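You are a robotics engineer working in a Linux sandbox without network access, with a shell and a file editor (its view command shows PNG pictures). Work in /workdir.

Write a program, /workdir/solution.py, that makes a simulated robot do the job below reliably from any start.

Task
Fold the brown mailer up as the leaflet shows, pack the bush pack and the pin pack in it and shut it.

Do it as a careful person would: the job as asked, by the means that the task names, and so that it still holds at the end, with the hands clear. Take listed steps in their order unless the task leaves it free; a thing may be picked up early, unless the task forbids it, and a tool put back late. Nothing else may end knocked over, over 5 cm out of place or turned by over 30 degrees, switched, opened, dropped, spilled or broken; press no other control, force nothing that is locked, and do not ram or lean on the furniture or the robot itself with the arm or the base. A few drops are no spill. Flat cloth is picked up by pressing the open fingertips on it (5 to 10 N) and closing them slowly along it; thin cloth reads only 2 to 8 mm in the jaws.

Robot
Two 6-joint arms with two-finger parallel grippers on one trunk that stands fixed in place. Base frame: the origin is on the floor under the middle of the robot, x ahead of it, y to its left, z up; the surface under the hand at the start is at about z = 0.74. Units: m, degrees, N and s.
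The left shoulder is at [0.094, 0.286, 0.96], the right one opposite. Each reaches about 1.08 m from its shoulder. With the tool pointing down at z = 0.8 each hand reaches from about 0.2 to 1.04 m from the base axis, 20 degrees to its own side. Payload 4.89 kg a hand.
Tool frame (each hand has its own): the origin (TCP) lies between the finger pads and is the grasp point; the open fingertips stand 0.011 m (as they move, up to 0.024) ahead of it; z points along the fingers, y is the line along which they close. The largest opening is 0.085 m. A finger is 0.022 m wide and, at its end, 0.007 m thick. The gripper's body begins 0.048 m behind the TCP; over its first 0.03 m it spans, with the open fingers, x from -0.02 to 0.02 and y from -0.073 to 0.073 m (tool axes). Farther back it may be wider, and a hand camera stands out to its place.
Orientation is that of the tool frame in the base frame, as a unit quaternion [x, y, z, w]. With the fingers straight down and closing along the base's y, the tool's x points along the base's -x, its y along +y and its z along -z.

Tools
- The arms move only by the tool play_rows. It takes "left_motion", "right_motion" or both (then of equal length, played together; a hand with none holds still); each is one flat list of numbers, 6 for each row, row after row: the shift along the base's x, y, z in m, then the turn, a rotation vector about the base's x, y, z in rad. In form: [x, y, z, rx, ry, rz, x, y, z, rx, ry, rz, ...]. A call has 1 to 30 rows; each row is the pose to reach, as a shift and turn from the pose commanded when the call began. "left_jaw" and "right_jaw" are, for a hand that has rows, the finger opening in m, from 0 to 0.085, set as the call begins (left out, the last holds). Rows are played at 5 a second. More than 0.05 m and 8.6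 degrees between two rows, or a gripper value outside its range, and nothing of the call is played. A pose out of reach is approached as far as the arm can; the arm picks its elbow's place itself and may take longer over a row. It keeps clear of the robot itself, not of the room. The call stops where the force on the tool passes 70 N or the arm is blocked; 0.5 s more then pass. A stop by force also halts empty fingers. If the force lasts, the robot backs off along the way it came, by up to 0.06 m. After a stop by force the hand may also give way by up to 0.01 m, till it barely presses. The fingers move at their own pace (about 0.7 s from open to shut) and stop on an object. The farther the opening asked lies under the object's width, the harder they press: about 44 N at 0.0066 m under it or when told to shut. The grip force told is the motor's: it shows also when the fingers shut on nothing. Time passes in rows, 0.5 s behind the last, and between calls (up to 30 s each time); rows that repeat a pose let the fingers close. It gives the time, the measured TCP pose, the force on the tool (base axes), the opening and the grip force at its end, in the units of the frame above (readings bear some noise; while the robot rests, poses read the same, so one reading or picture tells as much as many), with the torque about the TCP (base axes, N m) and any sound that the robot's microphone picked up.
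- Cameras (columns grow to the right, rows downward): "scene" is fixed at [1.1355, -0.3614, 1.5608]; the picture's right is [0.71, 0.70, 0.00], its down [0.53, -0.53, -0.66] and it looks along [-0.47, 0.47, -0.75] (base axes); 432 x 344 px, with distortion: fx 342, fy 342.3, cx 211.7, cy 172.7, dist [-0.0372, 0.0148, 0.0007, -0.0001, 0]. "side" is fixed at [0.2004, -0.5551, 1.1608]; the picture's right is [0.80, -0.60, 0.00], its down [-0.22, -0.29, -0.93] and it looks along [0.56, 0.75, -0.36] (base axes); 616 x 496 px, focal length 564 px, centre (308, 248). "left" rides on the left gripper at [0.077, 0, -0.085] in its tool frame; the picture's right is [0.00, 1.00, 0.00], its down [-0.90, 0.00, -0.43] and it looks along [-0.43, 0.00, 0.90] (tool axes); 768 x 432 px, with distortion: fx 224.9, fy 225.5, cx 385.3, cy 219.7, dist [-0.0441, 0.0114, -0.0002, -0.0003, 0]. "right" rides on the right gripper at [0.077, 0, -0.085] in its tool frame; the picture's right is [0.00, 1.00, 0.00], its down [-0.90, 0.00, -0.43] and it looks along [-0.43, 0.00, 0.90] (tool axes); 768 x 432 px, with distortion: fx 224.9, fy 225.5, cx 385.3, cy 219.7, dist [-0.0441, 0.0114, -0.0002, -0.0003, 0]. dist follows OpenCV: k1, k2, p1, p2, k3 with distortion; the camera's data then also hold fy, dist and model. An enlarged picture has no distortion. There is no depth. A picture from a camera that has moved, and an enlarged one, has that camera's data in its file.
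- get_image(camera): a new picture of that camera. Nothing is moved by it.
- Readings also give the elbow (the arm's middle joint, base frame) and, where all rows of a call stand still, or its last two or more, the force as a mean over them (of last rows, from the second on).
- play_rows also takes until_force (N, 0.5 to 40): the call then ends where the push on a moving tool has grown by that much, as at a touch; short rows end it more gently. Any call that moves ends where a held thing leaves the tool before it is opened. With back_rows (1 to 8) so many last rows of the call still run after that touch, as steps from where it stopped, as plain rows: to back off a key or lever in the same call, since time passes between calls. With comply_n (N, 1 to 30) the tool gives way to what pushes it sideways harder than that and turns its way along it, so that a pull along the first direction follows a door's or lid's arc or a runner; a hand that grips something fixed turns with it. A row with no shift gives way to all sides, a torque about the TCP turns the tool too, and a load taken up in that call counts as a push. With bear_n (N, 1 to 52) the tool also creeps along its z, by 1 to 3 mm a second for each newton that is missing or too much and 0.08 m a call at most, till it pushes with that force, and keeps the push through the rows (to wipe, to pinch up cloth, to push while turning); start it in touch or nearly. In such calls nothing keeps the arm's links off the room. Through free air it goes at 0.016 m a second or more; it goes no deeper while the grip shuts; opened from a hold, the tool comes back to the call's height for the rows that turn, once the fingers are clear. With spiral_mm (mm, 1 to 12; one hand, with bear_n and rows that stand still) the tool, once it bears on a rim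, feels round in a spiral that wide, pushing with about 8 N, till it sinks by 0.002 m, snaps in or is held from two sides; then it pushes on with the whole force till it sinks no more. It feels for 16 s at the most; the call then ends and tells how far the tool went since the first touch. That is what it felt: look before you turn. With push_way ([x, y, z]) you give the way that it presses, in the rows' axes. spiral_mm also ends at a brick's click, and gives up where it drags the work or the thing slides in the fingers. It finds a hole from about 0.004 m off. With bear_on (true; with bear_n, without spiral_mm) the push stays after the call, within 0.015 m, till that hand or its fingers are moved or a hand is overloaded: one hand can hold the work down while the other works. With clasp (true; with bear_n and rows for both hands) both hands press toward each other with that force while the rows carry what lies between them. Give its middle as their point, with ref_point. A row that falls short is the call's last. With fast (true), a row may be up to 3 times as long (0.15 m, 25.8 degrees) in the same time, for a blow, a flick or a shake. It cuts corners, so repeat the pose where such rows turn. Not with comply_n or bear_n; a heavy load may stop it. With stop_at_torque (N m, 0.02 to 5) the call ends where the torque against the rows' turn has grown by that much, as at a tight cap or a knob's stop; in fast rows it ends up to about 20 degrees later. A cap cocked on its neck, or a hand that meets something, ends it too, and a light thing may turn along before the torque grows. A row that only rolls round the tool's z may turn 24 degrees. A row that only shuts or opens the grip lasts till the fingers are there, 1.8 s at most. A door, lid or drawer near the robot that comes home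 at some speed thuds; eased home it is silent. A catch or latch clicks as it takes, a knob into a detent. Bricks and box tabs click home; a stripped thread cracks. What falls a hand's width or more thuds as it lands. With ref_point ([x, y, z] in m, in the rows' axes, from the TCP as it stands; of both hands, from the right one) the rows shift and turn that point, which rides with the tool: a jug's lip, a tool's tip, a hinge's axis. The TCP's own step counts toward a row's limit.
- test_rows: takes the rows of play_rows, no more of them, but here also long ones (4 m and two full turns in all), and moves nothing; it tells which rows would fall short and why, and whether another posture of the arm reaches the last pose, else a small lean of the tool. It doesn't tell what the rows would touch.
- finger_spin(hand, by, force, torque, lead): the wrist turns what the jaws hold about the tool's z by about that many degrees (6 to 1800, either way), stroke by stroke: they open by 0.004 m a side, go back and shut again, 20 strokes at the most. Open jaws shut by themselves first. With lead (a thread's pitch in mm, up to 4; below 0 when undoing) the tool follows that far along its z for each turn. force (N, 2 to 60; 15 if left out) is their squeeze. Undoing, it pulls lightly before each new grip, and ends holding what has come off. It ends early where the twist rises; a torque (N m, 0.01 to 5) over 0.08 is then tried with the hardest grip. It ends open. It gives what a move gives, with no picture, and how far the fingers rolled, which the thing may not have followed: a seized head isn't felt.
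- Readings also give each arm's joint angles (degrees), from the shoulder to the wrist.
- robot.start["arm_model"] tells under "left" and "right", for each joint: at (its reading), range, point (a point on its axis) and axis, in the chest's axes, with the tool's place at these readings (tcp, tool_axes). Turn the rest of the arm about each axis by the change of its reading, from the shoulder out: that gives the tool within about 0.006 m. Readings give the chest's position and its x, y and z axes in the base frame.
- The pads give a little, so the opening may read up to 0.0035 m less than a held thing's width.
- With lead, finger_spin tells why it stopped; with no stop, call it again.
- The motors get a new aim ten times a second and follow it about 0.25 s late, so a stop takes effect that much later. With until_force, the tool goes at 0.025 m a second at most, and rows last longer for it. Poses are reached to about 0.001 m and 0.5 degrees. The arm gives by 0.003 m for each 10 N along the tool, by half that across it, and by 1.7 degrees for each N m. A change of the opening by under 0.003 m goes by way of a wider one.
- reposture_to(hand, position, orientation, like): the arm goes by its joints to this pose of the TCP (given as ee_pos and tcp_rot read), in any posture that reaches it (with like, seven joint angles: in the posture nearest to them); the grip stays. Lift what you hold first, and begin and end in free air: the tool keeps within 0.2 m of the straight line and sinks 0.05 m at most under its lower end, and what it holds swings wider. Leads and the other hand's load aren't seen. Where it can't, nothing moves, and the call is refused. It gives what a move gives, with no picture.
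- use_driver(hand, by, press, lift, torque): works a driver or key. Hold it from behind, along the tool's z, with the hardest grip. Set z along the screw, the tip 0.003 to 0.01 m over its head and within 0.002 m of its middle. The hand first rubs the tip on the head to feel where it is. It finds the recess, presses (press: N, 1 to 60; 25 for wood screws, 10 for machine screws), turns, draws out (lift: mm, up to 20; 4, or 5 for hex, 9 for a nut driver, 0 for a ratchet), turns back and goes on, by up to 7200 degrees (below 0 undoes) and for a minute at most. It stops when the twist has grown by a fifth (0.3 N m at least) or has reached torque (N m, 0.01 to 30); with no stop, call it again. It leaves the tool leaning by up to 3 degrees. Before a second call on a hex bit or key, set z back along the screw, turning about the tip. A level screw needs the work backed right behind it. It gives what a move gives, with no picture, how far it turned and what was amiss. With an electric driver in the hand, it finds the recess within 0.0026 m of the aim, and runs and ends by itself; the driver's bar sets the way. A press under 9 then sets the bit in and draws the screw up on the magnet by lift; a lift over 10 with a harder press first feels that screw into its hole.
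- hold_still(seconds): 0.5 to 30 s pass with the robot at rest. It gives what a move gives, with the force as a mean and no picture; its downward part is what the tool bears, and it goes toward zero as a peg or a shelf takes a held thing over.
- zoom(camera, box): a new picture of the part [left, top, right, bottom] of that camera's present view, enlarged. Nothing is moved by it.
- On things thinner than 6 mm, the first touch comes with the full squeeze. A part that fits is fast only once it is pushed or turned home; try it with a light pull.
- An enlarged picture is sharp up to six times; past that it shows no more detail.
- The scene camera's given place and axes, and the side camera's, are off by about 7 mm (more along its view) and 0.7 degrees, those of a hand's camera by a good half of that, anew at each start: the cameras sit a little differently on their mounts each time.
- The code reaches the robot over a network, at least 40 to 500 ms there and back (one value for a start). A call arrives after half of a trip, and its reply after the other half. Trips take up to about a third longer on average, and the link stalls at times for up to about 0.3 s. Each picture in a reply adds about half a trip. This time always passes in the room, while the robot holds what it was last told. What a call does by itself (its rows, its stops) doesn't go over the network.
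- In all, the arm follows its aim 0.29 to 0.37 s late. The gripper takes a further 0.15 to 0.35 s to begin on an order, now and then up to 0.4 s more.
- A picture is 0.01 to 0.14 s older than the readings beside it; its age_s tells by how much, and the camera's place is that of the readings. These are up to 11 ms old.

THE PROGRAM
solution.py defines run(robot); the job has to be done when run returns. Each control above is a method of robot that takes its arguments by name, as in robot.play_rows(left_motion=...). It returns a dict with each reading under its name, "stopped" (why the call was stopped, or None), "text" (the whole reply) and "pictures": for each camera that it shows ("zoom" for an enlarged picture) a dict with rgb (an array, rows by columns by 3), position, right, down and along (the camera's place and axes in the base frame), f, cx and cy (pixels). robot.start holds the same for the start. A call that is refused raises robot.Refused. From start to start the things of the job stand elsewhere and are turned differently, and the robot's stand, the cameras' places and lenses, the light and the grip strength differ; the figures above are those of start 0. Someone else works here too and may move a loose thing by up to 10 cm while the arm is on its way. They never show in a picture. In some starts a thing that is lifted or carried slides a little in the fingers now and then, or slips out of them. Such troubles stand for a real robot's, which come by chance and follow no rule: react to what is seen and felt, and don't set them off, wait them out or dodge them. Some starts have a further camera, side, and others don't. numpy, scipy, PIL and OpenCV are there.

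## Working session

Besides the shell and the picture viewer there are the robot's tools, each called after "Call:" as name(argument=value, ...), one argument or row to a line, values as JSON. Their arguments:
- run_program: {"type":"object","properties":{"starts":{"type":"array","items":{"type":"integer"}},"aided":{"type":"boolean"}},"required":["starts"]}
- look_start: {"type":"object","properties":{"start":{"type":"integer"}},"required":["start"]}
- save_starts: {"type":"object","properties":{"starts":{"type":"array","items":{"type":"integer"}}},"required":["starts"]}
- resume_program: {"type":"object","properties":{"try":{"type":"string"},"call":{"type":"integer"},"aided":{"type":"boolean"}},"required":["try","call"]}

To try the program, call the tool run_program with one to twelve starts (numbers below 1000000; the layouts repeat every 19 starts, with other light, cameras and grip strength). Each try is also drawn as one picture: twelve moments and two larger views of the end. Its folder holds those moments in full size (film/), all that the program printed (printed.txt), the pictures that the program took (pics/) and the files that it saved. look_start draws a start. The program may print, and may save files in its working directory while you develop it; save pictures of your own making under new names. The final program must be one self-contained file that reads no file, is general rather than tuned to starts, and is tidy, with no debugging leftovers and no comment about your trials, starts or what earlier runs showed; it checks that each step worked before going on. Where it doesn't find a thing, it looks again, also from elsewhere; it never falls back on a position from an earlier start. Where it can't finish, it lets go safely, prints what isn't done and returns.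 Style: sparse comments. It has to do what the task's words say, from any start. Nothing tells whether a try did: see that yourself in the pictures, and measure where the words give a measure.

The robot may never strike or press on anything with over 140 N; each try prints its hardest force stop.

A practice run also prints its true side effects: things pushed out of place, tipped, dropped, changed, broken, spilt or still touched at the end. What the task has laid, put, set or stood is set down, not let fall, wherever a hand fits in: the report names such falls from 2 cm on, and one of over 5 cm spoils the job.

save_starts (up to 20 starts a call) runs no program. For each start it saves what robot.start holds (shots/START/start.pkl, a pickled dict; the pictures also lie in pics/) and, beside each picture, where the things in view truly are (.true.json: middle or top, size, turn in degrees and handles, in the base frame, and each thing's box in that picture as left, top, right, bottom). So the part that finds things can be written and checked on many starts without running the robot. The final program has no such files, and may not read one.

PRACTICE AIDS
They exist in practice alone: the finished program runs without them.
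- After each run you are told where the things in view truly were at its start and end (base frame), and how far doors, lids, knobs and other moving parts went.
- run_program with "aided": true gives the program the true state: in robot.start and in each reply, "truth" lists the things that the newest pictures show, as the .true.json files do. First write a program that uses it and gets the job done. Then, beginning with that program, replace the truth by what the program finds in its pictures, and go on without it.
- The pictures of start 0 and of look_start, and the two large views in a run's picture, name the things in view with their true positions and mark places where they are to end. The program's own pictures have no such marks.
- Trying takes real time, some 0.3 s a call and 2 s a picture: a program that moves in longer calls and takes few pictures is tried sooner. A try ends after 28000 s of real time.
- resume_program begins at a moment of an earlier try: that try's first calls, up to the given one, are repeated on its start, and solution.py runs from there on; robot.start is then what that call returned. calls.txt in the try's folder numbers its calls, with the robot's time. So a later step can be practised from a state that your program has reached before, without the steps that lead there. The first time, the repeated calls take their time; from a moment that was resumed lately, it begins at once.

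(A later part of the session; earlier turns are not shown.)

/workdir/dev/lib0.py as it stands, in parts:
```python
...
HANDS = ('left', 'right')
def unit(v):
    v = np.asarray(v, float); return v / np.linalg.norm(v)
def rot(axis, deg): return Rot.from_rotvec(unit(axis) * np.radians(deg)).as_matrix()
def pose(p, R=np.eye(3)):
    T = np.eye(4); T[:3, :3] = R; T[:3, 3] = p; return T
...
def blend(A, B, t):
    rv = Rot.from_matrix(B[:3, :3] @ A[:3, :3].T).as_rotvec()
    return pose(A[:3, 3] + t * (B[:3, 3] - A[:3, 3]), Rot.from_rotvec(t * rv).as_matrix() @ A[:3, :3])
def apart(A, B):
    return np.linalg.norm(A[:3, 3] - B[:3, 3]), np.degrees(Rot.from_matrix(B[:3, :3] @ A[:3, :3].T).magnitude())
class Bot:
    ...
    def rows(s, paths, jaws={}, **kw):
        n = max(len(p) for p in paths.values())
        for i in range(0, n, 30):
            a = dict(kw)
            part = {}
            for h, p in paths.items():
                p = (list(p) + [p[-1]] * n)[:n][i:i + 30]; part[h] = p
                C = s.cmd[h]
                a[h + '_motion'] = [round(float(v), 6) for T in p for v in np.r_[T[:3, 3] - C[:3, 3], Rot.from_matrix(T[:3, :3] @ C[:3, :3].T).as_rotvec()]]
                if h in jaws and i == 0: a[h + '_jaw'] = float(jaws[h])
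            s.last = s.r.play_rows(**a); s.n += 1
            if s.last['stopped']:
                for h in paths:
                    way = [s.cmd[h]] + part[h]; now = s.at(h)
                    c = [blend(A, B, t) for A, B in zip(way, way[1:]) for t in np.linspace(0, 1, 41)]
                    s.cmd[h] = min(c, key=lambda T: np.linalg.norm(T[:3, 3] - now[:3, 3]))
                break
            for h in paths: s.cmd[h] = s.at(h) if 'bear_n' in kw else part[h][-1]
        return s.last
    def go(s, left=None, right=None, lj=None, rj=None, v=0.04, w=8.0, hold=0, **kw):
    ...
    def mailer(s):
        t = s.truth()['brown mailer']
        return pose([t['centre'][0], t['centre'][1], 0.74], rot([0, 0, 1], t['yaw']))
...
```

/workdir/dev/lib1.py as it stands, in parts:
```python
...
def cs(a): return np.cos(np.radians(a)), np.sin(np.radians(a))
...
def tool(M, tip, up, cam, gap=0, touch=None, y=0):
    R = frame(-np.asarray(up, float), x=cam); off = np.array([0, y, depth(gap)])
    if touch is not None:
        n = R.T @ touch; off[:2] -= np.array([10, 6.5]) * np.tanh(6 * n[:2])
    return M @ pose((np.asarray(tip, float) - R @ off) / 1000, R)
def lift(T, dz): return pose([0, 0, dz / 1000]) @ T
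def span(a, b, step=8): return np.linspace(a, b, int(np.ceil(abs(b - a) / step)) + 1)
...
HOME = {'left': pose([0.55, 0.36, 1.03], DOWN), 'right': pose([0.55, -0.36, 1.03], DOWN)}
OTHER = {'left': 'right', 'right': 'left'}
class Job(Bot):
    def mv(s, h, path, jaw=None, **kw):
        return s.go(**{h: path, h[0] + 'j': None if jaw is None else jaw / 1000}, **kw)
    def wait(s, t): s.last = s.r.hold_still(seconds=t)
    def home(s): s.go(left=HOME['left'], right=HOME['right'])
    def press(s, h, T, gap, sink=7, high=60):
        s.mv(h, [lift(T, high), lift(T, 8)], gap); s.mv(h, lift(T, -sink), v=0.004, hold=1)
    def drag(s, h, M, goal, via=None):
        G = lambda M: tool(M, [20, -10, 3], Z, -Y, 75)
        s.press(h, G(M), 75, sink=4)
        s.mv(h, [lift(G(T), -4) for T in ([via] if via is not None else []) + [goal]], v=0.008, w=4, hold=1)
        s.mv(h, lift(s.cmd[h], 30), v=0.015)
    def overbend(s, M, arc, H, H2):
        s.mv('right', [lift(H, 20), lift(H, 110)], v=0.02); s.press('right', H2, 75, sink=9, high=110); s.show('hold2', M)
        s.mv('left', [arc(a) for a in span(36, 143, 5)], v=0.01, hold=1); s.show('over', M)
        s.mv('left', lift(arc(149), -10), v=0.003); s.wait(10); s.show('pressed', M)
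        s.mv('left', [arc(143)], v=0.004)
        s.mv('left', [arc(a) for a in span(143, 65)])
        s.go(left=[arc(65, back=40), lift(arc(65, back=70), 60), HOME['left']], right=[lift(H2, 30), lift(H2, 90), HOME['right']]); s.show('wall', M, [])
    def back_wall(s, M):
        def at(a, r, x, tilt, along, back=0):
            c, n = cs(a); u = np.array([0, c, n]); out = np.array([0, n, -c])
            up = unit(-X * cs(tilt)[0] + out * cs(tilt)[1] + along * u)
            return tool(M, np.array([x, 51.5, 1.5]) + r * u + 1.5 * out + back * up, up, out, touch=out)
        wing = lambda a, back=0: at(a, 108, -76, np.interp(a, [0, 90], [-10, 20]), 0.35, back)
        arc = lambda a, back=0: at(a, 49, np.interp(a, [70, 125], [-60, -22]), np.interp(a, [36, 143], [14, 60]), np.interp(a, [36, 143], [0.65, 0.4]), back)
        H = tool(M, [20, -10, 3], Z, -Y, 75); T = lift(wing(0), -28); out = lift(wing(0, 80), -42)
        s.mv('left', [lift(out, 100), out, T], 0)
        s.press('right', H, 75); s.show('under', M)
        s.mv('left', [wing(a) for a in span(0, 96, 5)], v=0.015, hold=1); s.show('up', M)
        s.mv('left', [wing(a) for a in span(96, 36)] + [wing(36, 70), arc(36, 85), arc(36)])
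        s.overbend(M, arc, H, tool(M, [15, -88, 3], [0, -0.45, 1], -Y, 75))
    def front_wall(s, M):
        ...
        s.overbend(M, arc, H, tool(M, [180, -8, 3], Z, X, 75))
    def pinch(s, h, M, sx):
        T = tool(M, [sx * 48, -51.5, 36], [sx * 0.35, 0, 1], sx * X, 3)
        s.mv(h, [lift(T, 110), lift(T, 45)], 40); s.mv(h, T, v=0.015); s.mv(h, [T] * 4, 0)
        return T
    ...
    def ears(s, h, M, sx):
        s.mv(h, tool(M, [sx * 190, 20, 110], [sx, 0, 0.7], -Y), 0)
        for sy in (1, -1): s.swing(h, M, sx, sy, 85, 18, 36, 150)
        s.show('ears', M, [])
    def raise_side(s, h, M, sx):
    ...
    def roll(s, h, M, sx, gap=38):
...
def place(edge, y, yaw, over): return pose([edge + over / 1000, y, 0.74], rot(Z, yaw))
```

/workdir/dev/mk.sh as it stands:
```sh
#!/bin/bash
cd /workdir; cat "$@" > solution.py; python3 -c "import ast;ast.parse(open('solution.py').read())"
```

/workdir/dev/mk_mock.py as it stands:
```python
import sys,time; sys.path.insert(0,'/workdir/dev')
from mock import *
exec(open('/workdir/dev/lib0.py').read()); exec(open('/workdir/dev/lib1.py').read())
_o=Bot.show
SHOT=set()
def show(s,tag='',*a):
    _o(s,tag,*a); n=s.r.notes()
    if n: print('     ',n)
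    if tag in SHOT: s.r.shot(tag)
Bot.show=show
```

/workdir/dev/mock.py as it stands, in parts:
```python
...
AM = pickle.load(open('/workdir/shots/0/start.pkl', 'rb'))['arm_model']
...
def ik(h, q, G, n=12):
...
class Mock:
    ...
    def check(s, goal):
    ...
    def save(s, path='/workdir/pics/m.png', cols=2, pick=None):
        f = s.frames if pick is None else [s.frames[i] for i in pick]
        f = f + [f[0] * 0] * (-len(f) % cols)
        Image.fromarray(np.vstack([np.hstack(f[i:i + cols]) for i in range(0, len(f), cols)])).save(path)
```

```bash
cd /workdir; python3 - <<'E'
s=open('dev/lib1.py').read()
a=s.index("    def drag(s"); b=s.index("    def overbend(s")
s=s[:a]+'''    def drag(s, h, M, goal, stir=0.25, sink=3, v=0.012):
        G = lambda M: tool(M, [20, -10, 3], Z, -Y, 75)
        d, a = apart(M, goal); loops = int(np.ceil(max(0, stir * np.radians(a) - d) / 0.1 - 0.2)); way = []
        for t in np.linspace(0, 1, 16 * max(loops, 1) + 1):
            c, n = cs(360 * loops * t); way.append(lift(pose([0.016 * (1 - c), 0.016 * n, 0]) @ G(blend(M, goal, t)), -sink))
        s.press(h, G(M), 75, sink=sink)
        s.mv(h, way[1:], v=v, w=5, hold=1); s.show('slid', None, [h])
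        s.mv(h, lift(s.cmd[h], 30), v=0.015)
'''+s[b:]
s=s.replace("[-10, 20]), 0.35","[-14, 20]), 0.35").replace("[15, -88, 3], [0, -0.45, 1]","[15, -98, 3], [0, -0.6, 1]")
s=s.replace("H = tool(M, [20, -10, 3], Z, -Y, 75); T","H = tool(M, [20, -20, 3], Z, -Y, 75); T")
open('dev/lib1.py','w').write(s)
E
cat > dev/t3.py <<'E'
exec(open('/workdir/dev/mk_mock.py').read())
r=Mock(xy=(0.758,0.027),yaw=-96,edge=0.65,packs=((0.9,0.5,0),(0.9,-0.5,0)))
exec(open('/workdir/dev/e9.py').read()); run(r)
E
cat > dev/e9.py <<'E'
def run(robot):
    b = Job(robot); b.home(); edge = 0.65
    turn = lambda a: b.mailer() @ pose([0,0,0], rot(Z, a))
    b.drag('right', b.mailer(), turn(20), stir=0); b.show('pure', None, [])
    b.drag('right', b.mailer(), turn(20), stir=0, sink=0.7); b.show('pure light', None, [])
    b.drag('right', b.mailer(), turn(30), stir=0.25); b.show('stir', None, [])
    for _ in range(3):
        b.drag('right', b.mailer(), place(edge, 0, 0, 50)); b.show('C', None, [])
E
python3 dev/t3.py; dev/mk.sh dev/lib0.py dev/lib1.py dev/e9.py
```

```text
[slid] 11s  box[0.758, 0.026, 0.741] -96.0 t0 |r p752.8,5.6,757.5 F-1.1,1.3,8.5 g75.5
      R.pad>b:2
[pure] 12s 
      R.pad>b:1
[slid] 19s  box[0.758, 0.026, 0.741] -95.0 t0 |r p753.1,4.3,757.7 F-0.2,0.3,2.0 g75.1
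      R.pad>b:1
[pure light] 20s 
      R.pad>b:0
[slid] 31s  box[0.759, 0.024, 0.741] -72.0 t0 |r p757.6,2.5,757.6 F0.7,-3.4,8.6 g75.3
      R.pad>b:6
[stir] 32s  box[0.759, 0.024, 0.742] -72.0 t0
      R.pad>b:1
[slid] 46s  box[0.707, 0.006, 0.742] -18.0 t0 |r p720.5,-11.0,757.6 F1.4,-3.0,9.2 g75.3
      R.pad>b:6
[C] 47s 
      R.pad>b:1
[slid] 55s  box[0.701, 0.001, 0.742] -3.0 t0 |r p720.4,-11.1,757.6 F1.1,-3.2,8.6 g75.3
      R.pad>b:4
[C] 56s 
      R.pad>b:1
[slid] 63s  |r p720.2,-10.0,757.6 F0.6,0.1,8.6 g75.4
      R.pad>b:1
[C] 64s 
      R.pad>b:1
```

Call:
run_program(
  starts=[8],
  aided=true,
)

```text
start 8: the program ran to its end; ended at 72 s after 29 calls; force stops 0; side effects: none; picture: runs/014_start8/film.png
truly, at the start (base frame, m): brown mailer middle [0.758, 0.027, 0.741], turned -96.0 degrees; bush pack middle [0.817, 0.412, 0.748], turned -3.0 degrees; brown mailer inside top [0.762, 0.026, 0.743], turned -96.0 degrees; pin pack middle [0.767, -0.313, 0.748], turned -168.0 degrees; brown mailer left inner wall middle [0.776, 0.207, 0.741], turned to -0.0 degrees (shut 90.0, open 0.0); brown mailer left wall top middle [0.773, 0.176, 0.741], turned to -0.0 degrees (shut 90.0, open 0.0); brown mailer left front ear middle [0.69, 0.142, 0.741], turned to -0.0 degrees (shut 90.0, open 0.0); brown mailer right inner wall middle [0.739, -0.154, 0.741], turned to -0.0 degrees (shut 90.0, open 0.0); brown mailer left outer wall middle [0.77, 0.143, 0.741], turned to -0.0 degrees (shut 90.0, open 0.0); brown mailer right front ear middle [0.668, -0.072, 0.741], turned to -0.0 degrees (shut 90.0, open 0.0); brown mailer right wall top middle [0.743, -0.122, 0.741], turned to -0.0 degrees (shut 90.0, open 0.0); brown mailer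 right outer wall middle [0.746, -0.09, 0.741], turned to -0.0 degrees (shut 90.0, open 0.0); brown mailer left back ear middle [0.848, 0.125, 0.741], turned to 0.0 degrees (shut 90.0, open 0.0); brown mailer front wall middle [0.678, 0.035, 0.741], turned to 0.0 degrees (shut 90.0, open 0.0); brown mailer right back ear middle [0.826, -0.088, 0.741], turned to 0.0 degrees (shut 90.0, open 0.0); brown mailer left lid wing middle [0.927, 0.108, 0.741], turned to 0.0 degrees (shut 90.0, open 0.0)
truly, at the end (base frame, m): brown mailer middle [0.722, -0.014, 0.741], turned -45.0 degrees; bush pack middle [0.817, 0.412, 0.748], turned -3.0 degrees; brown mailer inside top [0.725, -0.012, 0.743], turned -45.0 degrees; pin pack middle [0.767, -0.313, 0.748], turned -168.0 degrees; brown mailer front wall middle [0.665, -0.071, 0.742], turned to 0.2 degrees (shut 90.0, open 0.0); brown mailer back wall middle [0.779, 0.042, 0.741], turned to 0.0 degrees (shut 90.0, open 0.0); brown mailer left outer wall middle [0.639, 0.069, 0.742], turned to 0.0 degrees (shut 90.0, open 0.0); brown mailer right outer wall middle [0.805, -0.098, 0.742], turned to 0.0 degrees (shut 90.0, open 0.0); brown mailer left back ear middle [0.702, 0.118, 0.742], turned to 0.4 degrees (shut 90.0, open 0.0); brown mailer left front ear middle [0.59, 0.006, 0.742], turned to 0.3 degrees (shut 90.0, open 0.0); brown mailer right back ear middle [0.854, -0.035, 0.742], turned to 0.0 degrees (shut 90.0, open 0.0); brown mailer right front ear middle [0.741, -0.146, 0.742], turned to 0.0 degrees (shut 90.0, open 0.0); brown mailer left wall top middle [0.616, 0.092, 0.742], turned to 0.0 degrees (shut 90.0, open 0.0); brown mailer right wall top middle [0.827, -0.121, 0.742], turned to 0.0 degrees (shut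 90.0, open 0.0); brown mailer lid middle [0.835, 0.098, 0.742], turned to 0.0 degrees (shut 90.0, open 0.0); brown mailer left inner wall middle [0.594, 0.114, 0.742], turned to 0.0 degrees (shut 90.0, open 0.0)
truly, parts that move: brown mailer left inner wall turns from 90 (shut) to 0 (open) degrees: -0 at the start, -0 to -0 on the way, 0 at the end; brown mailer left wall top turns from 90 (shut) to 0 (open) degrees: -0 at the start, -0 to -0 on the way, 0 at the end; brown mailer left front ear turns from 90 (shut) to 0 (open) degrees: -0 at the start, -0 to 0.3 on the way, 0.3 at the end; brown mailer right inner wall turns from 90 (shut) to 0 (open) degrees: -0 at the start, -0 to -0 on the way, 0 at the end; brown mailer left outer wall turns from 90 (shut) to 0 (open) degrees: -0 at the start, -0 to 0.2 on the way, 0 at the end; brown mailer right front ear turns from 90 (shut) to 0 (open) degrees: -0 at the start, -0 to -0 on the way, 0 at the end; brown mailer right wall top turns from 90 (shut) to 0 (open) degrees: -0 at the start, -0 to -0 on the way, 0 at the end; brown mailer right outer wall turns from 90 (shut) to 0 (open) degrees: -0 at the start, -0 to 0.2 on the way, 0 at the end
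[slid] 11s  box[0.759, 0.027, 0.741] -95.0 t0 |r p752.1,5.5,757.3 F-0.3,0.6,4.6 g75.5
[pure] 12s  box[0.759, 0.027, 0.742] -95.0 t0
[slid] 20s  box[0.76, 0.026, 0.741] -94.0 t0 |r p755.0,3.8,757.4 F-0.9,-0.7,0.8 g74.8
[pure light] 21s 
[slid] 32s  box[0.767, 0.023, 0.741] -80.0 t0 |r p760.0,2.3,756.6 F-0.9,-4.0,9.4 g77.0
[stir] 33s  box[0.766, 0.023, 0.742] -80.0 t0 stopped in row 2 (right hand): the held thing left the tool; the commanded pose is now the measured one
[slid] 45s  box[0.745, 0.012, 0.741] -59.0 t0 |r p735.7,-14.9,757.5 F-0.6,0.8,3.1 g75.2 stopped in row 4 (right hand): the held thing left the tool; the commanded pose is now the measured one
[C] 46s  box[0.745, 0.012, 0.742] -59.0 t0
[slid] 58s  box[0.732, -0.001, 0.742] -53.0 t0 |r p718.5,-12.0,758.2 F-0.1,-0.4,-0.1 g75.0
[C] 59s 
[slid] 71s  box[0.722, -0.015, 0.741] -45.0 t0 |r p721.2,-13.1,757.5 F-0.8,-0.2,2.9 g75.1
[C] 72s  box[0.722, -0.014, 0.741] -45.0 t0
```

```bash
cd /workdir; python3 - <<'E'
s=open('dev/lib1.py').read()
a=s.index("    def drag(s"); b=s.index("    def overbend(s")
s=s[:a]+'''    def slide(s, M, goal, spots):
        mid = blend(M, goal, 0.5)[:3, :3].T
        G = {h: tool(np.eye(4), [*p, 3], mid @ [-0.1, 0.3 * SIDE[h], 1], mid @ -X, touch=Z) for h, p in spots.items()}
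        at = lambda T, dz: {h: lift(T @ g, dz) for h, g in G.items()}
        s.go(**{h: [at(M, 50)[h], at(M, 8)[h]] for h in G}, lj=0, rj=0)
        s.go(**at(M, -4.5), v=0.004, hold=1)
        s.go(**{h: [at(blend(M, goal, t), -4.5)[h] for t in np.linspace(0.1, 1, 10)] for h in G}, v=0.012, w=5, hold=1); s.show('slid', None)
        s.go(**at(goal, 50), v=0.02)
    def can_slide(s, M, goal, spots):
        for t in (0, 0.25, 0.5, 0.75, 1):
            T = blend(M, goal, t); P = {h: point(T, p) for h, p in spots.items()}
            if any(p[0] < s.edge + 0.025 or np.hypot(p[0] - 0.06, p[1] - 0.42 * SIDE[h]) > 0.9 for h, p in P.items()): return False
            if len(P) == 2 and P['left'][1] - P['right'][1] < 0.17: return False
        return point(goal, MIDDLE)[0] > s.edge + 0.03
    def steer(s, goal):
        hub = np.array([s.edge + 0.105, point(goal, MIDDLE)[1], 0.74])
        about_hub = lambda R: pose(hub - R @ [*np.array(MIDDLE) / 1000, 0], R)
        pairs = [dict(left=p, right=q) for p in SPOTS for q in SPOTS if np.hypot(p[0] - q[0], p[1] - q[1]) > 230]
        pairs.sort(key=lambda d: -np.linalg.norm(np.subtract(d['left'], d['right'])))
        for _ in range(12):
            M = s.mailer(); d, a = apart(M, goal); s.show('steer', None, [])
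            if d < 0.006 and a < 3: return M
            rv = Rot.from_matrix(goal[:3, :3] @ M[:3, :3].T).as_rotvec()[2]
            moves = [(goal, pairs)] + [(about_hub(rot(Z, np.sign(rv) * k) @ M[:3, :3]), pairs) for k in np.arange(min(a, 70), 10, -5)]
            if np.linalg.norm(point(M, MIDDLE) - hub) > 0.06 and a > 15: moves = []
            moves.append((about_hub(M[:3, :3]), [{h: p} for p in [(0, 0), (0, 80), (0, -80), (117, 0), (-117, 0), (0, 160)] for h in HANDS]))
            s.slide(M, *next((T, p) for T, ps in moves for p in ps if s.can_slide(M, T, p)))
    def carry(s, h, M, goal, grip):
        T = M @ grip
        s.mv(h, [lift(T, 70)], 85); s.mv(h, T, v=0.02); s.mv(h, [T] * 5, 0); s.show('gripped', M, [h])
        s.mv(h, [lift(blend(M, goal, t) @ grip, 1) for t in np.linspace(0.1, 1, 10)], v=0.02, w=6, hold=1)
        s.mv(h, [s.cmd[h]] * 3, 60); s.mv(h, lift(s.cmd[h], 60)); s.show('carried', None, [])
'''+s[b:]
s=s.replace("class Job(Bot):",'''SIDE = {'left': 1, 'right': -1}
MIDDLE = (0, 48)
SPOTS = [(0, 235), (0, 165), (30, 235), (30, -80), (-30, -80)] + [(k * x, y) for k in (1, -1) for x, y in ((181, 0), (117, 0), (106, 76), (106, -76), (98, 163))]
def point(M, p): return M[:3, :3] @ np.r_[p, 0][:3] / 1000 + M[:3, 3]
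class Job(Bot):''')
open('dev/lib1.py','w').write(s)
s=open('dev/lib0.py').read()
s=s.replace("""            if s.last['stopped']:
""","""            if s.last['stopped'] and 'left the tool' in s.last['text']:
                print('left the tool'); 
                for h in paths: s.cmd[h] = s.at(h)
                import re
                k = int(re.search(r'row (\\d+)', s.last['text']).group(1)); k = min(n - 1, i + k - 1)
                return s.go(**{h: (list(p) + [p[-1]] * n)[k:n] for h, p in paths.items()}, **kw)
            if s.last['stopped']:
""")
open('dev/lib0.py','w').write(s)
E
cat > dev/e9.py <<'E'
def run(robot):
    b = Job(robot); b.home(); b.edge = edge = 0.65
    M = b.steer(place(edge, -0.03, 0, 48)); b.home()
    print('calls', b.n)
    b.back_wall(M); print('calls', b.n)
    b.carry('right', b.mailer(), place(edge, 0, -90, 75), tool(np.eye(4), [0, 58, 185], Z, -X, 3))
    b.mv('right', HOME['right']); print('calls', b.n)
    b.front_wall(b.mailer()); print('calls', b.n)
E
python3 dev/t3.py; dev/mk.sh dev/lib0.py dev/lib1.py dev/e9.py
```

```text
[steer] 1s  box[0.758, 0.027, 0.741] -96.0 t0
[slid] 11s  box[0.73, -0.02, 0.742] -36.0 t0 |l p681.1,99.5,768.1 F3.0,1.6,12.9 |r p887.9,-116.4,768.0 F-1.5,-1.3,11.5
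      L.pad>lbe:18 R.pad>riw:15
[steer] 13s 
      L.pad>lbe:13 R.pad>riw:12
[slid] 22s  box[0.698, -0.031, 0.742] -3.0 t0 |l p701.2,206.9,768.1 F2.9,-0.2,13.1 |r p806.6,-106.8,768.1 F-0.9,-1.6,13.5
      R.pad>rfe:14 L.pad>tf:16
[steer] 23s 
      R.pad>rfe:12 L.pad>tf:12
[slid] 29s  box[0.697, -0.031, 0.742] -2.0 t0 |l p701.4,206.1,768.1 F2.2,-0.3,13.7 |r p806.3,-107.6,768.1 F-1.0,-1.5,13.4
      R.pad>rfe:14 L.pad>tf:14
[steer] 31s 
      R.pad>rfe:12 L.pad>tf:13
calls 14
[under] 42s  |l p-100.1,168.2,-32.3 F0.0,-0.0,0.0 |r p20.0,-20.0,17.5 F-0.3,-0.2,21.6 g75.5
      R.pad>b:3 !REACH-left !lim4-left
[up] 48s bw=93 llw=1 l=5 box[0.697, -0.032, 0.742] -2.0 t0 |l p-94.3,58.7,118.0 F-0.5,1.7,1.4 |r p19.9,-20.3,17.4 F-0.4,-0.8,20.8 g76.0
      R.pad>b:4 L.link>llw:2 L.pad>llw:2 !lim4-left
[hold2] 58s bw=44 rfe=2 |l p-77.9,110.3,24.3 F-0.0,0.0,-0.0 |r p15.0,-105.4,19.3 F0.2,0.2,37.3 g76.6
      R.pad>b:5 L.pad>llw:2 L.link>llw:1 R.pad>fw:12 !REACH-left !lim4-left
[over] 63s bw=140 lbe=-3 low=-1 rbe=-3 rfe=3 box[0.697, -0.033, 0.742] -2.0 t1 |l p-27.0,26.9,55.4 F0.0,4.6,2.0 |r p15.2,-106.2,19.2 F0.8,-2.3,35.8 g76.8
      R.pad>fw:13 L.pad>bw:6 R.sidebox>tf:0
[pressed] 75s bw=151 fw=-1 lbe=-11 low=-2 l=-13 rbe=-11 rfe=3 tf=-5 box[0.697, -0.033, 0.742] -1.0 t0 |l p-27.0,22.2,46.5 F-0.4,6.8,14.5 |r p15.2,-106.5,19.2 F0.7,-2.8,37.7 g76.8
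      R.pad>fw:12 L.pad>bw:15 R.sidebox>tf:2
[wall] 84s bw=88 box[0.696, -0.034, 0.742] -1.0 t0
      R.pad>fw:12 L.pad>bw:12 R.sidebox>tf:2
calls 27
[gripped] 90s bw=89 box[0.698, -0.028, 0.742] -1.0 t1 |r p-0.0,58.0,209.0 F-0.2,0.4,-0.4 g2.6
      R.pad>tf:8
[carried] 97s bw=88 box[0.733, -0.004, 0.742] -90.0 t0
      R.pad>tf:11
calls 34
[under] 109s bw=88 box[0.733, -0.004, 0.741] -90.0 t0 |l p-58.5,-124.9,-13.1 F-0.0,0.0,0.0 |r p30.0,-12.0,17.3 F-0.0,-0.0,19.9 g76.0
      R.pad>b:3
[up] 114s bw=88 fw=88 |l p-46.3,-77.2,63.4 F-1.7,-3.9,-0.3 |r p30.1,-11.9,17.3 F0.2,0.2,19.8 g76.0
      R.pad>b:3 L.pad>fw:5
[hold2] 124s bw=88 fw=45 riw=1 rwt=-1 box[0.733, -0.004, 0.742] -90.0 t0 |l p-55.0,-116.6,35.9 F0.0,-0.0,-0.0 |r p180.0,-8.1,17.0 F-0.3,-0.3,25.4 g76.2
      R.pad>b:2 L.pad>fw:4 R.pad>riw:5
[over] 129s bw=88 fw=78 riw=1 row=1 rwt=-1 box[0.777, -0.004, 0.743] -103.0 t1 |l p-25.5,-28.7,54.3 F-2.2,-2.6,-0.2 |r p180.0,-8.0,15.7 F-0.1,-0.0,20.6 g76.6
      R.pad>riw:14 L.pad>fw:7
[pressed] 141s bw=88 fw=69 riw=1 rwt=-1 box[0.788, -0.005, 0.742] -106.0 t0 |l p-24.8,-24.6,40.8 F-0.4,-1.9,2.0 |r p180.0,-8.1,15.9 F-0.1,-0.2,21.9 g76.2
      L.pad>fw:4 R.pad>riw:15 L.link>fw:7
[wall] 149s bw=88 fw=52 box[0.791, -0.005, 0.742] -107.0 t0
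      L.pad>fw:2 R.pad>riw:20
calls 47
```

```bash
cd /workdir; python3 - <<'E'
s=open('dev/lib1.py').read()
a=s.index("    def overbend(s"); b=s.index("    def pinch(s")
s=s[:a]+'''    def overbend(s, M, arc, start):
        s.mv('left', [arc(a) for a in span(start, 143, 5)], v=0.01, hold=1); s.show('over', M)
        s.mv('left', lift(arc(149), -10), v=0.003); s.wait(10); s.show('pressed', M)
        s.mv('left', [arc(143)], v=0.004)
        s.mv('left', [arc(a) for a in span(143, 65)]); H = s.cmd['right']
        s.go(left=[arc(65, back=40), lift(arc(65, back=70), 60), HOME['left']], right=[lift(H, 30), lift(H, 130), HOME['right']]); s.show('wall', M, [])
    def back_wall(s, M):
        def at(a, r, x, tilt, along, back=0):
            c, n = cs(a); u = np.array([0, c, n]); out = np.array([0, n, -c])
            up = unit(-X * cs(tilt)[0] + out * cs(tilt)[1] + along * u)
            return tool(M, np.array([x, 51.5, 1.5]) + r * u + 1.5 * out + back * up, up, out, touch=out)
        wing = lambda a, back=0: at(a, 112, np.interp(a, [0, 50], [-98, -76]), np.interp(a, [0, 90], [-24, 20]), np.interp(a, [0, 50], [0.1, 0.5]), back)
        arc = lambda a, back=0: at(a, 49, np.interp(a, [70, 125], [-60, -22]), np.interp(a, [36, 143], [10, 60]), np.interp(a, [36, 143], [0.9, 0.4]), back)
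        H = tool(M, [20, -20, 3], Z, -Y, 75); T = lift(wing(0), -24); out = shift(M, T, [-45, 0, 0])
        s.mv('left', [lift(out, 90), out, T], 0)
        s.press('right', H, 75); s.show('under', M)
        s.mv('left', [wing(a) for a in span(0, 96, 5)], v=0.015, hold=1); s.show('up', M)
        s.mv('left', [wing(a) for a in span(96, 36)] + [wing(36, 70), arc(36, 95), arc(36)])
        s.mv('right', [lift(H, 20), lift(H, 50)], v=0.02); s.press('right', tool(M, [15, -98, 3], [0, -0.8, 1], -Y, 75, touch=Z), 75, high=50); s.show('hold2', M)
        s.overbend(M, arc, 36)
    def front_wall(s, M):
        def arc(a, back=0):
            c, n = cs(a); u = np.array([0, -c, n]); out = np.array([0, -n, -c])
            c, n = cs(np.interp(a, [0, 70, 146], [35, 42, 75])); up = unit([np.interp(a, [0, 90], [0, -0.45]), -c, n])
            return tool(M, np.array([25, -51.5, 1.5]) + 49 * u + 1.5 * out + back * up, up, [0, -n, -c], touch=out)
        s.press('right', tool(M, [120, 18, 3], [0, -0.27, 1], -Y, 85, touch=Z), 85, sink=10, high=130)
        T = lift(arc(0), -18); out = shift(M, T, [0, -30, 0])
        s.mv('left', [lift(out, 90), out, T], 0); s.show('under', M)
        s.overbend(M, arc, 0)
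'''+s[b:]
s=s.replace("class Job(Bot):",'''def shift(M, T, v): return pose(M[:3, :3] @ v / 1000) @ T
class Job(Bot):''')
s=s.replace("[120, 18, 3]","[120, 34, 3]")
open('dev/lib1.py','w').write(s)
E
cat > dev/t2.py <<'E'
exec(open('/workdir/dev/mk_mock.py').read())
edge=float(sys.argv[1]); SHOT|={'under','pressed'}
r=Mock(xy=(edge+0.05,-0.03),yaw=0,edge=edge,packs=((0.9,0.5,0),(0.9,-0.5,0)))
b=Job(r); b.home(); b.back_wall(b.mailer())
b.carry('right', b.mailer(), place(edge, 0, -90, 75), tool(np.eye(4), [0, 58, 185], Z, -X, 3))
b.mv('right', HOME['right']); b.front_wall(b.mailer())
r.save('/workdir/pics/m%s.png'%sys.argv[1])
E
python3 dev/t2.py 0.55 > /tmp/a & python3 dev/t2.py 0.70 | grep '!'; wait; cat /tmp/a
```

```text
      R.pad>tf:11 !REACH-right !lim3-right
[under] 10s  box[0.6, -0.03, 0.742] -0.0 t0 |l p-123.9,166.3,-23.4 F0.0,0.0,0.0 |r p20.0,-20.0,17.5 F-0.1,-0.1,20.6 g75.5
      R.pad>b:3 !lim3-left !lim4-left
[up] 15s bw=95 llw=10 l=3 box[0.604, -0.031, 0.742] -3.0 t0 |l p-94.6,59.5,124.3 F-3.9,7.3,1.0 |r p20.8,-21.6,17.3 F2.3,-4.7,20.8 g76.1
      R.pad>b:7 L.pad>llw:9 L.heel>llw:12 L.link>llw:8 R.sidebox>l:6 !lim4-left
[hold2] 25s bw=45 llw=4 rfe=1 box[0.603, -0.03, 0.742] -3.0 t0 |l p-76.6,112.0,27.5 F0.0,0.0,-0.0 |r p15.0,-99.3,19.7 F-0.1,0.3,19.2 g75.6
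      R.pad>b:7 R.sidebox>l:5 L.pad>llw:8 L.link>llw:1 R.pad>fw:6 !REACH-left !lim4-left
[over] 31s bw=141 lbe=-3 llw=4 low=-1 l=1 rbe=-4 rfe=1 box[0.604, -0.032, 0.742] -3.0 t1 |l p-27.4,26.9,55.4 F-1.5,4.7,2.0 |r p15.3,-100.1,19.6 F1.0,-2.0,17.8 g75.8
      R.pad>fw:6 L.pad>bw:7
[pressed] 42s bw=152 lbe=-12 llw=4 low=-2 l=-12 rbe=-12 rfe=1 tf=-4 box[0.604, -0.033, 0.742] -3.0 t0 |l p-26.8,22.2,46.4 F-0.1,6.7,14.3 |r p15.1,-100.3,19.7 F0.1,-2.9,18.2 g75.8
      R.pad>fw:5 L.pad>bw:16 R.sidebox>tf:2
[wall] 51s bw=89 llw=4 box[0.603, -0.033, 0.742] -2.0 t0
      R.pad>fw:6 L.pad>bw:16 R.sidebox>tf:2 !lim3-left
[gripped] 57s bw=90 llw=4 box[0.606, -0.027, 0.742] -2.0 t1 |r p-0.0,58.0,209.0 F0.1,0.6,-0.4 g2.4
      R.pad>tf:9
[carried] 64s bw=89 llw=4 box[0.634, -0.007, 0.742] -90.0 t0
      R.pad>tf:11
[under] 76s bw=37 llw=4 l=78 riw=1 rlw=6 rwt=-1 box[0.637, -0.005, 0.742] -91.0 t0 |l p25.0,-125.9,-12.4 F-0.0,0.0,0.0 |r p120.5,39.7,15.3 F1.5,-1.7,26.0 g86.0
      R.sidebox>rlw:32 R.camera>rfe:0 R.pad>riw:13 R.pad>b:12
[over] 84s bw=36 fw=137 lfe=-1 llw=4 l=78 rfe=-1 riw=1 rlw=5 rwt=-1 box[0.641, -0.003, 0.742] -93.0 t0 |l p20.9,-30.0,54.6 F-0.2,-1.5,4.9 |r p120.2,40.2,15.3 F0.7,0.8,28.2 g86.0
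      R.pad>b:18 R.sidebox>rlw:7 R.pad>riw:14 L.pad>fw:5
[pressed] 96s bw=36 fw=151 lfe=-11 llw=4 l=77 rfe=-11 riw=1 rlw=5 rwt=-1 box[0.645, -0.003, 0.742] -94.0 t0 |l p20.9,-25.8,42.4 F-0.1,-0.1,9.4 |r p120.0,40.3,15.3 F0.0,1.1,28.4 g86.1
      R.pad>b:11 L.pad>fw:9 R.sidebox>rlw:7 R.pad>riw:13
[wall] 104s bw=93 fw=89 llw=4 l=46 box[0.665, -0.017, 0.742] -76.0 t0
      R.pad>b:11 L.pad>fw:8 R.sidebox>rlw:7 R.pad>riw:13 R.coupler>tf:6
```

```bash
cd /workdir; python3 - <<'E'
s=open('dev/lib1.py').read()
s=s.replace("[120, 34, 3]","[146, 12, 3]").replace("np.array([25, -51.5, 1.5])","np.array([np.interp(a, [70, 130], [62, 45]), -51.5, 1.5])")
s=s.replace("span(0, 96, 5)","span(0, 88, 5)").replace("span(96, 36)] + [wing(36, 70), arc(36, 95), arc(36)]","span(88, 30)] + [wing(30, 30), arc(30, 40), arc(30)]").replace("s.overbend(M, arc, 36)","s.overbend(M, arc, 30)")
s=s.replace("[-24, 20]), np.interp(a, [0, 50], [0.1, 0.5])","[-24, 32]), np.interp(a, [0, 50], [-0.15, 0.5])")
s=s.replace("[lift(H, 30), lift(H, 130), HOME['right']]","[lift(H, 30), shift(M, H, away), HOME['right']]").replace("def overbend(s, M, arc, start)","def overbend(s, M, arc, start, away)").replace("arc, 30)\n","arc, 30, [0, -40, 100])\n").replace("s.overbend(M, arc, 0)","s.overbend(M, arc, 0, [30, -20, 130])")
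open('dev/lib1.py','w').write(s)
E
cat >> dev/mk_mock.py <<'E'
class Kin:
    Refused=Refused
    def __init__(s,edge):
        s.edge=edge; s.cmd={h:HOME[h].copy() for h in HANDS}; s.q={h:ik(h,AM[h]['at'],HOME[h],50)[0] for h in HANDS}; s.warn=set(); s.start=s.reply(); s.log=[]; s.tag=''; s.t=0
    def reply(s):
        r=dict(stopped=None,text='',time_s=0)
        for h in HANDS: r[h+'_ee_pos']=s.cmd[h][:3,3]; r[h+'_tcp_rot']=Rot.from_matrix(s.cmd[h][:3,:3]).as_quat(); r[h+'_finger_gap']=0; r[h+'_wrist_force']=[0,0,0]
        return r
    def hold_still(s,**k): return s.reply()
    def play_rows(s,left_motion=None,right_motion=None,**k):
        rows={h:np.reshape(v,(-1,6)) for h,v in zip(HANDS,(left_motion,right_motion)) if v is not None}; C={h:s.cmd[h].copy() for h in rows}
        for i in range(len(next(iter(rows.values())))):
            for h in rows: s.cmd[h]=pose(C[h][:3,3]+rows[h][i,:3],Rot.from_rotvec(rows[h][i,3:]).as_matrix()@C[h][:3,:3])
            Mock.check(s,{h:s.cmd[h] for h in rows})
        return s.reply()
def kinshow(s,tag='',*a):
    if s.r.warn: s.r.log.append(tag+':'+','.join(sorted(s.r.warn))); s.r.warn=set()
E
cat > dev/k1.py <<'E'
exec(open('/workdir/dev/mk_mock.py').read()); Bot.show=kinshow
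for edge in (0.5,0.55,0.6,0.7):
  for y in (-0.03,-0.12,-0.2):
    r=Kin(edge); b=Job(r); b.back_wall(place(edge,y,0,48)); print(edge,y,r.log)
for edge in (0.5,0.7,0.72):
    r=Kin(edge); b=Job(r); b.front_wall(place(edge,0,-90,75)); print(edge,r.log)
E
python3 dev/k1.py
```

```text
0.5 -0.03 ['under:!lim3-left', 'up:!REACH-left,!lim4-left', 'hold2:!REACH-left,!lim4-left', 'over:!REACH-left,!lim4-left', 'wall:!lim3-left']
0.5 -0.12 ['hold2:!REACH-left,!lim4-left', 'over:!lim4-left']
0.5 -0.2 []
0.55 -0.03 ['up:!REACH-left,!lim4-left', 'hold2:!REACH-left,!lim4-left', 'over:!lim4-left', 'wall:!lim3-left']
0.55 -0.12 ['hold2:!lim4-left']
0.55 -0.2 []
0.6 -0.03 ['up:!lim4-left', 'hold2:!REACH-left,!lim4-left']
0.6 -0.12 []
0.6 -0.2 []
0.7 -0.03 []
0.7 -0.12 []
0.7 -0.2 []
0.5 []
0.7 []
0.72 []
```

```bash
cd /workdir; sed -i 's/place(edge, -0.03, 0, 48)/place(edge, -0.07, 0, 48)/' dev/e9.py; python3 dev/t3.py | grep -A1 -E 'under|over|pressed|wall|\[up' | cut -c1-190 | tail -9; dev/mk.sh dev/lib0.py dev/lib1.py dev/e9.py
```

```text
--
[under] 117s bw=91 llw=4 |l p62.0,-125.9,-12.4 F-0.0,0.0,0.0 |r p146.1,18.1,15.2 F0.7,0.4,30.7 g86.1
      R.pad>row:13 R.pad>riw:7
[over] 125s bw=91 fw=139 lfe=-2 llw=4 rfe=-2 box[0.738, -0.004, 0.742] -91.0 t0 |l p41.1,-30.2,54.5 F0.5,-1.8,4.7 |r p146.0,18.1,15.2 F-0.1,0.4,26.8 g86.1
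      R.pad>row:15 R.pad>riw:9 L.pad>fw:5
[pressed] 136s bw=91 fw=154 lfe=-14 llw=4 rfe=-14 box[0.739, -0.004, 0.742] -91.0 t0 |l p40.9,-26.8,41.8 F0.1,-3.3,7.7 |r p146.1,18.0,15.2 F0.4,0.2,28.7 g86.1
      L.pad>fw:9 R.pad>row:13 R.pad>riw:7 R.link>rfe:3
[wall] 145s bw=91 fw=91 llw=4 box[0.752, -0.003, 0.742] -87.0 t0
      L.pad>fw:8 R.pad>row:14 R.pad>riw:7 R.link>rfe:6
```

Call:
run_program(
  starts=[8],
  aided=true,
)

```text
start 8: the program ran to its end; ended at 155 s after 51 calls; force stops 0; side effects: none; picture: runs/015_start8/film.png
truly, at the start (base frame, m): brown mailer middle [0.758, 0.027, 0.741], turned -96.0 degrees; bush pack middle [0.817, 0.412, 0.748], turned -3.0 degrees; brown mailer inside top [0.762, 0.026, 0.743], turned -96.0 degrees; pin pack middle [0.767, -0.313, 0.748], turned -168.0 degrees; brown mailer left inner wall middle [0.776, 0.207, 0.741], turned to -0.0 degrees (shut 90.0, open 0.0); brown mailer left wall top middle [0.773, 0.176, 0.741], turned to -0.0 degrees (shut 90.0, open 0.0); brown mailer left front ear middle [0.69, 0.142, 0.741], turned to -0.0 degrees (shut 90.0, open 0.0); brown mailer right inner wall middle [0.739, -0.154, 0.741], turned to -0.0 degrees (shut 90.0, open 0.0); brown mailer left outer wall middle [0.77, 0.143, 0.741], turned to -0.0 degrees (shut 90.0, open 0.0); brown mailer right front ear middle [0.668, -0.072, 0.741], turned to -0.0 degrees (shut 90.0, open 0.0); brown mailer right wall top middle [0.743, -0.122, 0.741], turned to -0.0 degrees (shut 90.0, open 0.0); brown mailer right outer wall middle [0.746, -0.09, 0.741], turned to -0.0 degrees (shut 90.0, open 0.0); brown mailer left back ear middle [0.848, 0.125, 0.741], turned to 0.0 degrees (shut 90.0,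 open 0.0); brown mailer front wall middle [0.678, 0.035, 0.741], turned to 0.0 degrees (shut 90.0, open 0.0); brown mailer right back ear middle [0.826, -0.088, 0.741], turned to 0.0 degrees (shut 90.0, open 0.0); brown mailer left lid wing middle [0.927, 0.108, 0.741], turned to 0.0 degrees (shut 90.0, open 0.0)
truly, at the end (base frame, m): brown mailer middle [0.727, -0.003, 0.742], turned -90.0 degrees; bush pack middle [0.817, 0.412, 0.748], turned -3.0 degrees; brown mailer inside top [0.731, -0.003, 0.743], turned -90.0 degrees; pin pack middle [0.767, -0.313, 0.748], turned -168.0 degrees; brown mailer right front ear middle [0.669, -0.11, 0.769], turned to -13.3 degrees (shut 90.0, open 0.0); brown mailer right inner wall middle [0.727, -0.184, 0.742], turned to -0.0 degrees (shut 90.0, open 0.0); brown mailer left inner wall middle [0.726, 0.178, 0.742], turned to -0.0 degrees (shut 90.0, open 0.0); brown mailer left front ear middle [0.669, 0.104, 0.769], turned to -13.3 degrees (shut 90.0, open 0.0); brown mailer right lid wing middle [0.785, -0.101, 0.85], turned to 0.1 degrees (shut 90.0, open 0.0); brown mailer left lid wing middle [0.784, 0.095, 0.85], turned to 2.1 degrees (shut 90.0, open 0.0); brown mailer right wall top middle [0.727, -0.153, 0.741], turned to 0.0 degrees (shut 90.0, open 0.0); brown mailer left wall top middle [0.726, 0.147, 0.742], turned to 0.1 degrees (shut 90.0, open 0.0); brown mailer right outer wall middle [0.727, -0.12, 0.742], turned to -0.0 degrees (shut 90.0, open 0.0); brown mailer left outer wall middle [0.726, 0.115, 0.742], turned to 0.0 degrees (shut 90.0, open 0.0); brown mailer right back ear middle [0.785, -0.11, 0.769], turned to -12.0 degrees (shut 90.0, open 0.0); brown mailer left back ear middle [0.784,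 0.104, 0.769], turned to -12.0 degrees (shut 90.0, open 0.0)
truly, parts that move: brown mailer left inner wall turns from 90 (shut) to 0 (open) degrees: -0 at the start, -0 to -0 on the way, -0 at the end; brown mailer left wall top turns from 90 (shut) to 0 (open) degrees: -0 at the start, -0 to 0.1 on the way, 0.1 at the end; brown mailer left front ear turns from 90 (shut) to 0 (open) degrees: -0 at the start, -27.8 to 0.1 on the way, -13.3 at the end; brown mailer right inner wall turns from 90 (shut) to 0 (open) degrees: -0 at the start, -0 to 0.2 on the way, -0 at the end; brown mailer left outer wall turns from 90 (shut) to 0 (open) degrees: -0 at the start, -1.3 to -0 on the way, 0 at the end; brown mailer right front ear turns from 90 (shut) to 0 (open) degrees: -0 at the start, -27.8 to 0.3 on the way, -13.3 at the end; brown mailer right wall top turns from 90 (shut) to 0 (open) degrees: -0 at the start, -0.1 to -0 on the way, 0 at the end; brown mailer right outer wall turns from 90 (shut) to 0 (open) degrees: -0 at the start, -0 to 0.2 on the way, -0 at the end
[steer] 2s  box[0.758, 0.027, 0.741] -96.0 t0
[slid] 10s  box[0.728, -0.001, 0.741] -95.0 t0 |l p711.7,-13.8,766.9 F1.2,2.7,6.1 |r p549.7,-358.2,1030.6 F-0.4,0.2,0.6
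[steer] 11s  box[0.727, -0.002, 0.742] -95.0 t0
[slid] 21s  box[0.726, -0.053, 0.742] -41.0 t0 |l p678.3,57.9,767.1 F1.8,0.7,4.9 |r p890.1,-154.9,766.6 F-2.1,-3.2,7.5
[steer] 22s 
[slid] 32s  box[0.703, -0.067, 0.742] -6.0 t0 |l p699.7,166.8,766.7 F2.2,0.3,5.2 |r p807.0,-147.5,766.8 F-0.8,-2.8,7.6
[steer] 33s  box[0.703, -0.067, 0.741] -6.0 t0
[slid] 39s  box[0.699, -0.068, 0.742] -1.0 t0 |l p702.3,167.4,766.8 F2.9,-0.5,6.9 |r p806.9,-147.9,767.0 F-0.5,-1.3,6.3
[steer] 41s 
calls 18
[under] 53s  box[0.699, -0.068, 0.741] -1.0 t0 |l p-123.3,159.4,-23.8 F0.3,-0.4,0.2 |r p21.8,-19.4,16.7 F-3.1,-1.4,14.6 g76.8
[up] 58s bw=86 fw=1 llw=3 l=7 box[0.702, -0.068, 0.741] -2.0 t0 |l p-90.4,77.4,123.4 F-0.0,0.5,-1.0 |r p23.0,-19.2,16.8 F-0.1,-2.0,14.3 g76.3
left the tool
[hold2] 70s bw=37 llw=2 l=1 box[0.701, -0.068, 0.741] -2.0 t0 |l p-78.5,113.8,25.1 F0.6,-0.5,0.8 |r p16.2,-98.0,20.4 F-2.3,1.4,17.6 g76.1
[over] 75s bw=138 fw=3 lbe=-3 llw=2 low=-1 l=1 box[0.701, -0.069, 0.744] -2.0 t3 |l p-28.6,27.7,61.0 F1.0,6.2,2.5 |r p16.2,-98.3,20.4 F-1.7,0.9,17.8 g76.1
[pressed] 88s bw=147 lbe=-26 llw=2 low=-1 l=-6 rbe=-26 tf=-1 box[0.702, -0.069, 0.741] -2.0 t0 |l p-28.4,20.8,52.4 F-0.1,4.0,9.9 |r p16.2,-99.1,20.4 F-1.5,-1.0,16.1 g76.4
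left the tool
[wall] 99s lbe=-12 llw=2 low=-1 tf=-1
calls 33
[gripped] 106s bw=88 lbe=-12 llw=2 low=-1 rbe=-12 tf=1 box[0.702, -0.068, 0.742] -1.0 t0 |r p-3.5,59.0,209.9 F-0.0,0.5,0.2 g2.9
[carried] 114s bw=86 lbe=-12 llw=2 l=1 rbe=-12 tf=1 box[0.726, -0.003, 0.742] -89.0 t0
calls 40
[under] 127s bw=86 l=1 rbe=-12 tf=1 |l p63.5,-129.6,-11.4 F0.4,-0.9,-0.4 |r p143.5,17.7,15.5 F0.4,-1.0,17.5 g85.9
[over] 135s bw=86 fw=137 lfe=-2 l=1 rbe=-12 rfe=-3 tf=1 box[0.727, -0.003, 0.741] -90.0 t0 |l p41.4,-32.3,55.1 F0.1,-3.7,4.0 |r p143.9,18.5,15.6 F0.5,1.8,16.3 g85.9
[pressed] 147s bw=86 fw=148 lfe=-28 l=1 rbe=-12 rfe=-28 tf=1 |l p41.6,-25.8,47.3 F1.7,-1.5,11.4 |r p144.0,18.5,15.6 F0.0,1.6,16.3 g85.9
[wall] 155s lbe=-12 lfe=-13 llw=2 rbe=-12 rfe=-13 box[0.727, -0.003, 0.742] -90.0 t0
calls 49
```

```bash
cd /workdir; cat > dev/e10.py <<'E'
def run(robot):
    b = Job(robot); b.edge = edge = 0.65
    M = b.mailer(); G = np.linalg.inv(M) @ b.pinch('left', M, -1); b.show('pinched', M)
    M = place(edge, 0, -90, 19); b.mv('left', M @ G, v=0.015, hold=1); b.show('moved', M)
    b.ears('right', M, 1); print('calls', b.n)
    b.raise_side('right', M, 1); print('calls', b.n)
    b.roll('right', M, 1); print('calls', b.n)
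E
cat > dev/t4.py <<'E'
exec(open('/workdir/dev/mk_mock.py').read()); SHOT|={'swung','under','over','fork','turned','down','squeezed','upright'}
r=Mock(xy=(0.727,0.0),yaw=-90,edge=0.65,packs=((0.9,0.5,0),(0.9,-0.5,0)),angles={'front wall':(86,147),'back wall':(86,147)})
exec(open('/workdir/dev/e10.py').read()); run(r); r.save()
E
python3 dev/t4.py | cut -c1-200
```

```text
[pinched] 7s bw=86 fw=90 box[0.727, 0.0, 0.742] -90.0 t0 |l p-56.0,-51.5,58.8 F-0.2,-0.9,-0.3 g2.7 |r p300.0,-127.0,280.0 F0.0,0.0,0.0 g85.0
      L.pad>fw:8
[moved] 8s bw=86 fw=89 box[0.669, -0.0, 0.742] -90.0 t0 |l p-56.0,-51.5,58.8 F-0.5,-2.2,-0.5 g2.8 |r p300.0,-69.0,280.0 F0.0,0.0,0.0 g85.0
      L.pad>fw:9
[swung] 18s bw=79 fw=86 rbe=142 box[0.67, -0.0, 0.745] -90.0 t4 |r p75.9,17.2,25.8 F0.7,-1.8,1.5
      L.pad>fw:16 R.pad>rbe:4 R.pad>b:4
[swung] 28s bw=85 fw=87 rbe=77 rfe=144 row=2 box[0.668, 0.002, 0.748] -90.0 t4 |r p78.1,-21.6,27.2 F1.2,1.3,0.4
      R.pad>b:9 L.pad>fw:25 R.pad>rbe:2 R.back>row:2 R.pad>rfe:4 R.pad>row:5 L.link>fw:15
[ears] 31s bw=85 fw=83 rbe=77 rfe=78 row=1 box[0.669, 0.001, 0.749] -90.0 t7
      L.pad>fw:14 R.pad>rfe:3 R.pad>b:5 R.pad>row:6
calls 11
[under] 34s bw=85 fw=82 rbe=77 rfe=78 box[0.668, 0.001, 0.749] -90.0 t8 |r p206.2,-58.4,-22.3 F-0.0,0.0,0.0
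      L.pad>fw:11 !REACH-right !lim4-right
[upright] 40s bw=84 fw=83 liw=1 low=2 lwt=1 rbe=89 rfe=88 riw=2 row=82 rwt=3 box[0.669, -0.001, 0.755] -90.0 t8 |r p119.1,-24.6,113.7 F1.4,0.1,0.1
      L.pad>fw:18 R.pad>riw:2 R.back>riw:3 L.link>fw:2 !lim4-right
[over] 44s bw=85 fw=84 rbe=90 rfe=90 riw=22 row=90 rwt=84 box[0.669, 0.002, 0.75] -90.0 t6 |r p51.4,-8.1,83.3 F0.1,-0.3,2.4
      L.pad>fw:13 R.pad>riw:6
[rest] 47s bw=83 fw=84 rbe=80 rfe=81 riw=9 row=47 rwt=43 box[0.669, 0.003, 0.75] -90.0 t6
      L.pad>fw:11 R.pad>riw:2
calls 15
[fork] 49s bw=83 fw=89 rbe=85 rfe=88 riw=9 row=65 rwt=51 box[0.669, 0.005, 0.752] -90.0 t6 |r p139.8,-10.9,55.9 F1.6,-0.2,1.8 g38.1
      L.pad>fw:10 R.pad>riw:6
[upright] 53s bw=86 fw=89 rbe=90 rfe=90 riw=13 row=90 rwt=58 |r p92.8,-10.7,79.2 F1.5,0.3,0.8 g38.1
      L.pad>fw:10 R.pad>riw:2 R.pad>row:2
[turned] 56s bw=86 fw=90 rbe=90 rfe=90 riw=23 row=90 rwt=93 box[0.669, 0.005, 0.752] -90.0 t7 |r p71.8,-10.7,73.7 F1.5,-0.3,3.1 g38.4
      L.pad>fw:10 R.pad>row:3 R.pad>riw:3
[down] 58s bw=86 fw=90 rbe=90 rfe=90 riw=52 row=90 rwt=95 |r p71.4,-10.8,47.4 F0.2,0.2,2.3 g38.3
      L.pad>fw:10 R.pad>row:3 R.pad>riw:3
[g20] 59s bw=87 fw=90 rbe=90 rfe=90 riw=75 row=90 rwt=95 |r p80.3,-10.8,44.3 F0.0,0.3,1.7 g20.4
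      L.pad>fw:9 R.pad>row:10 R.pad>riw:5
[squeezed] 61s bw=86 fw=88 rbe=90 rfe=90 riw=87 row=90 rwt=94 box[0.668, 0.003, 0.75] -90.0 t5 |r p84.8,-10.4,44.5 F-5.2,0.9,8.6 g8.9
      L.pad>fw:10 R.pad>row:47 R.pad>riw:31
[rolled] 64s bw=84 fw=87 rbe=81 rfe=84 riw=48 row=50 rwt=53 box[0.669, 0.003, 0.751] -90.0 t5
      L.pad>fw:13 R.pad>row:41 R.pad>riw:21 R.link>row:1 R.pad>rwt:1
calls 23
```

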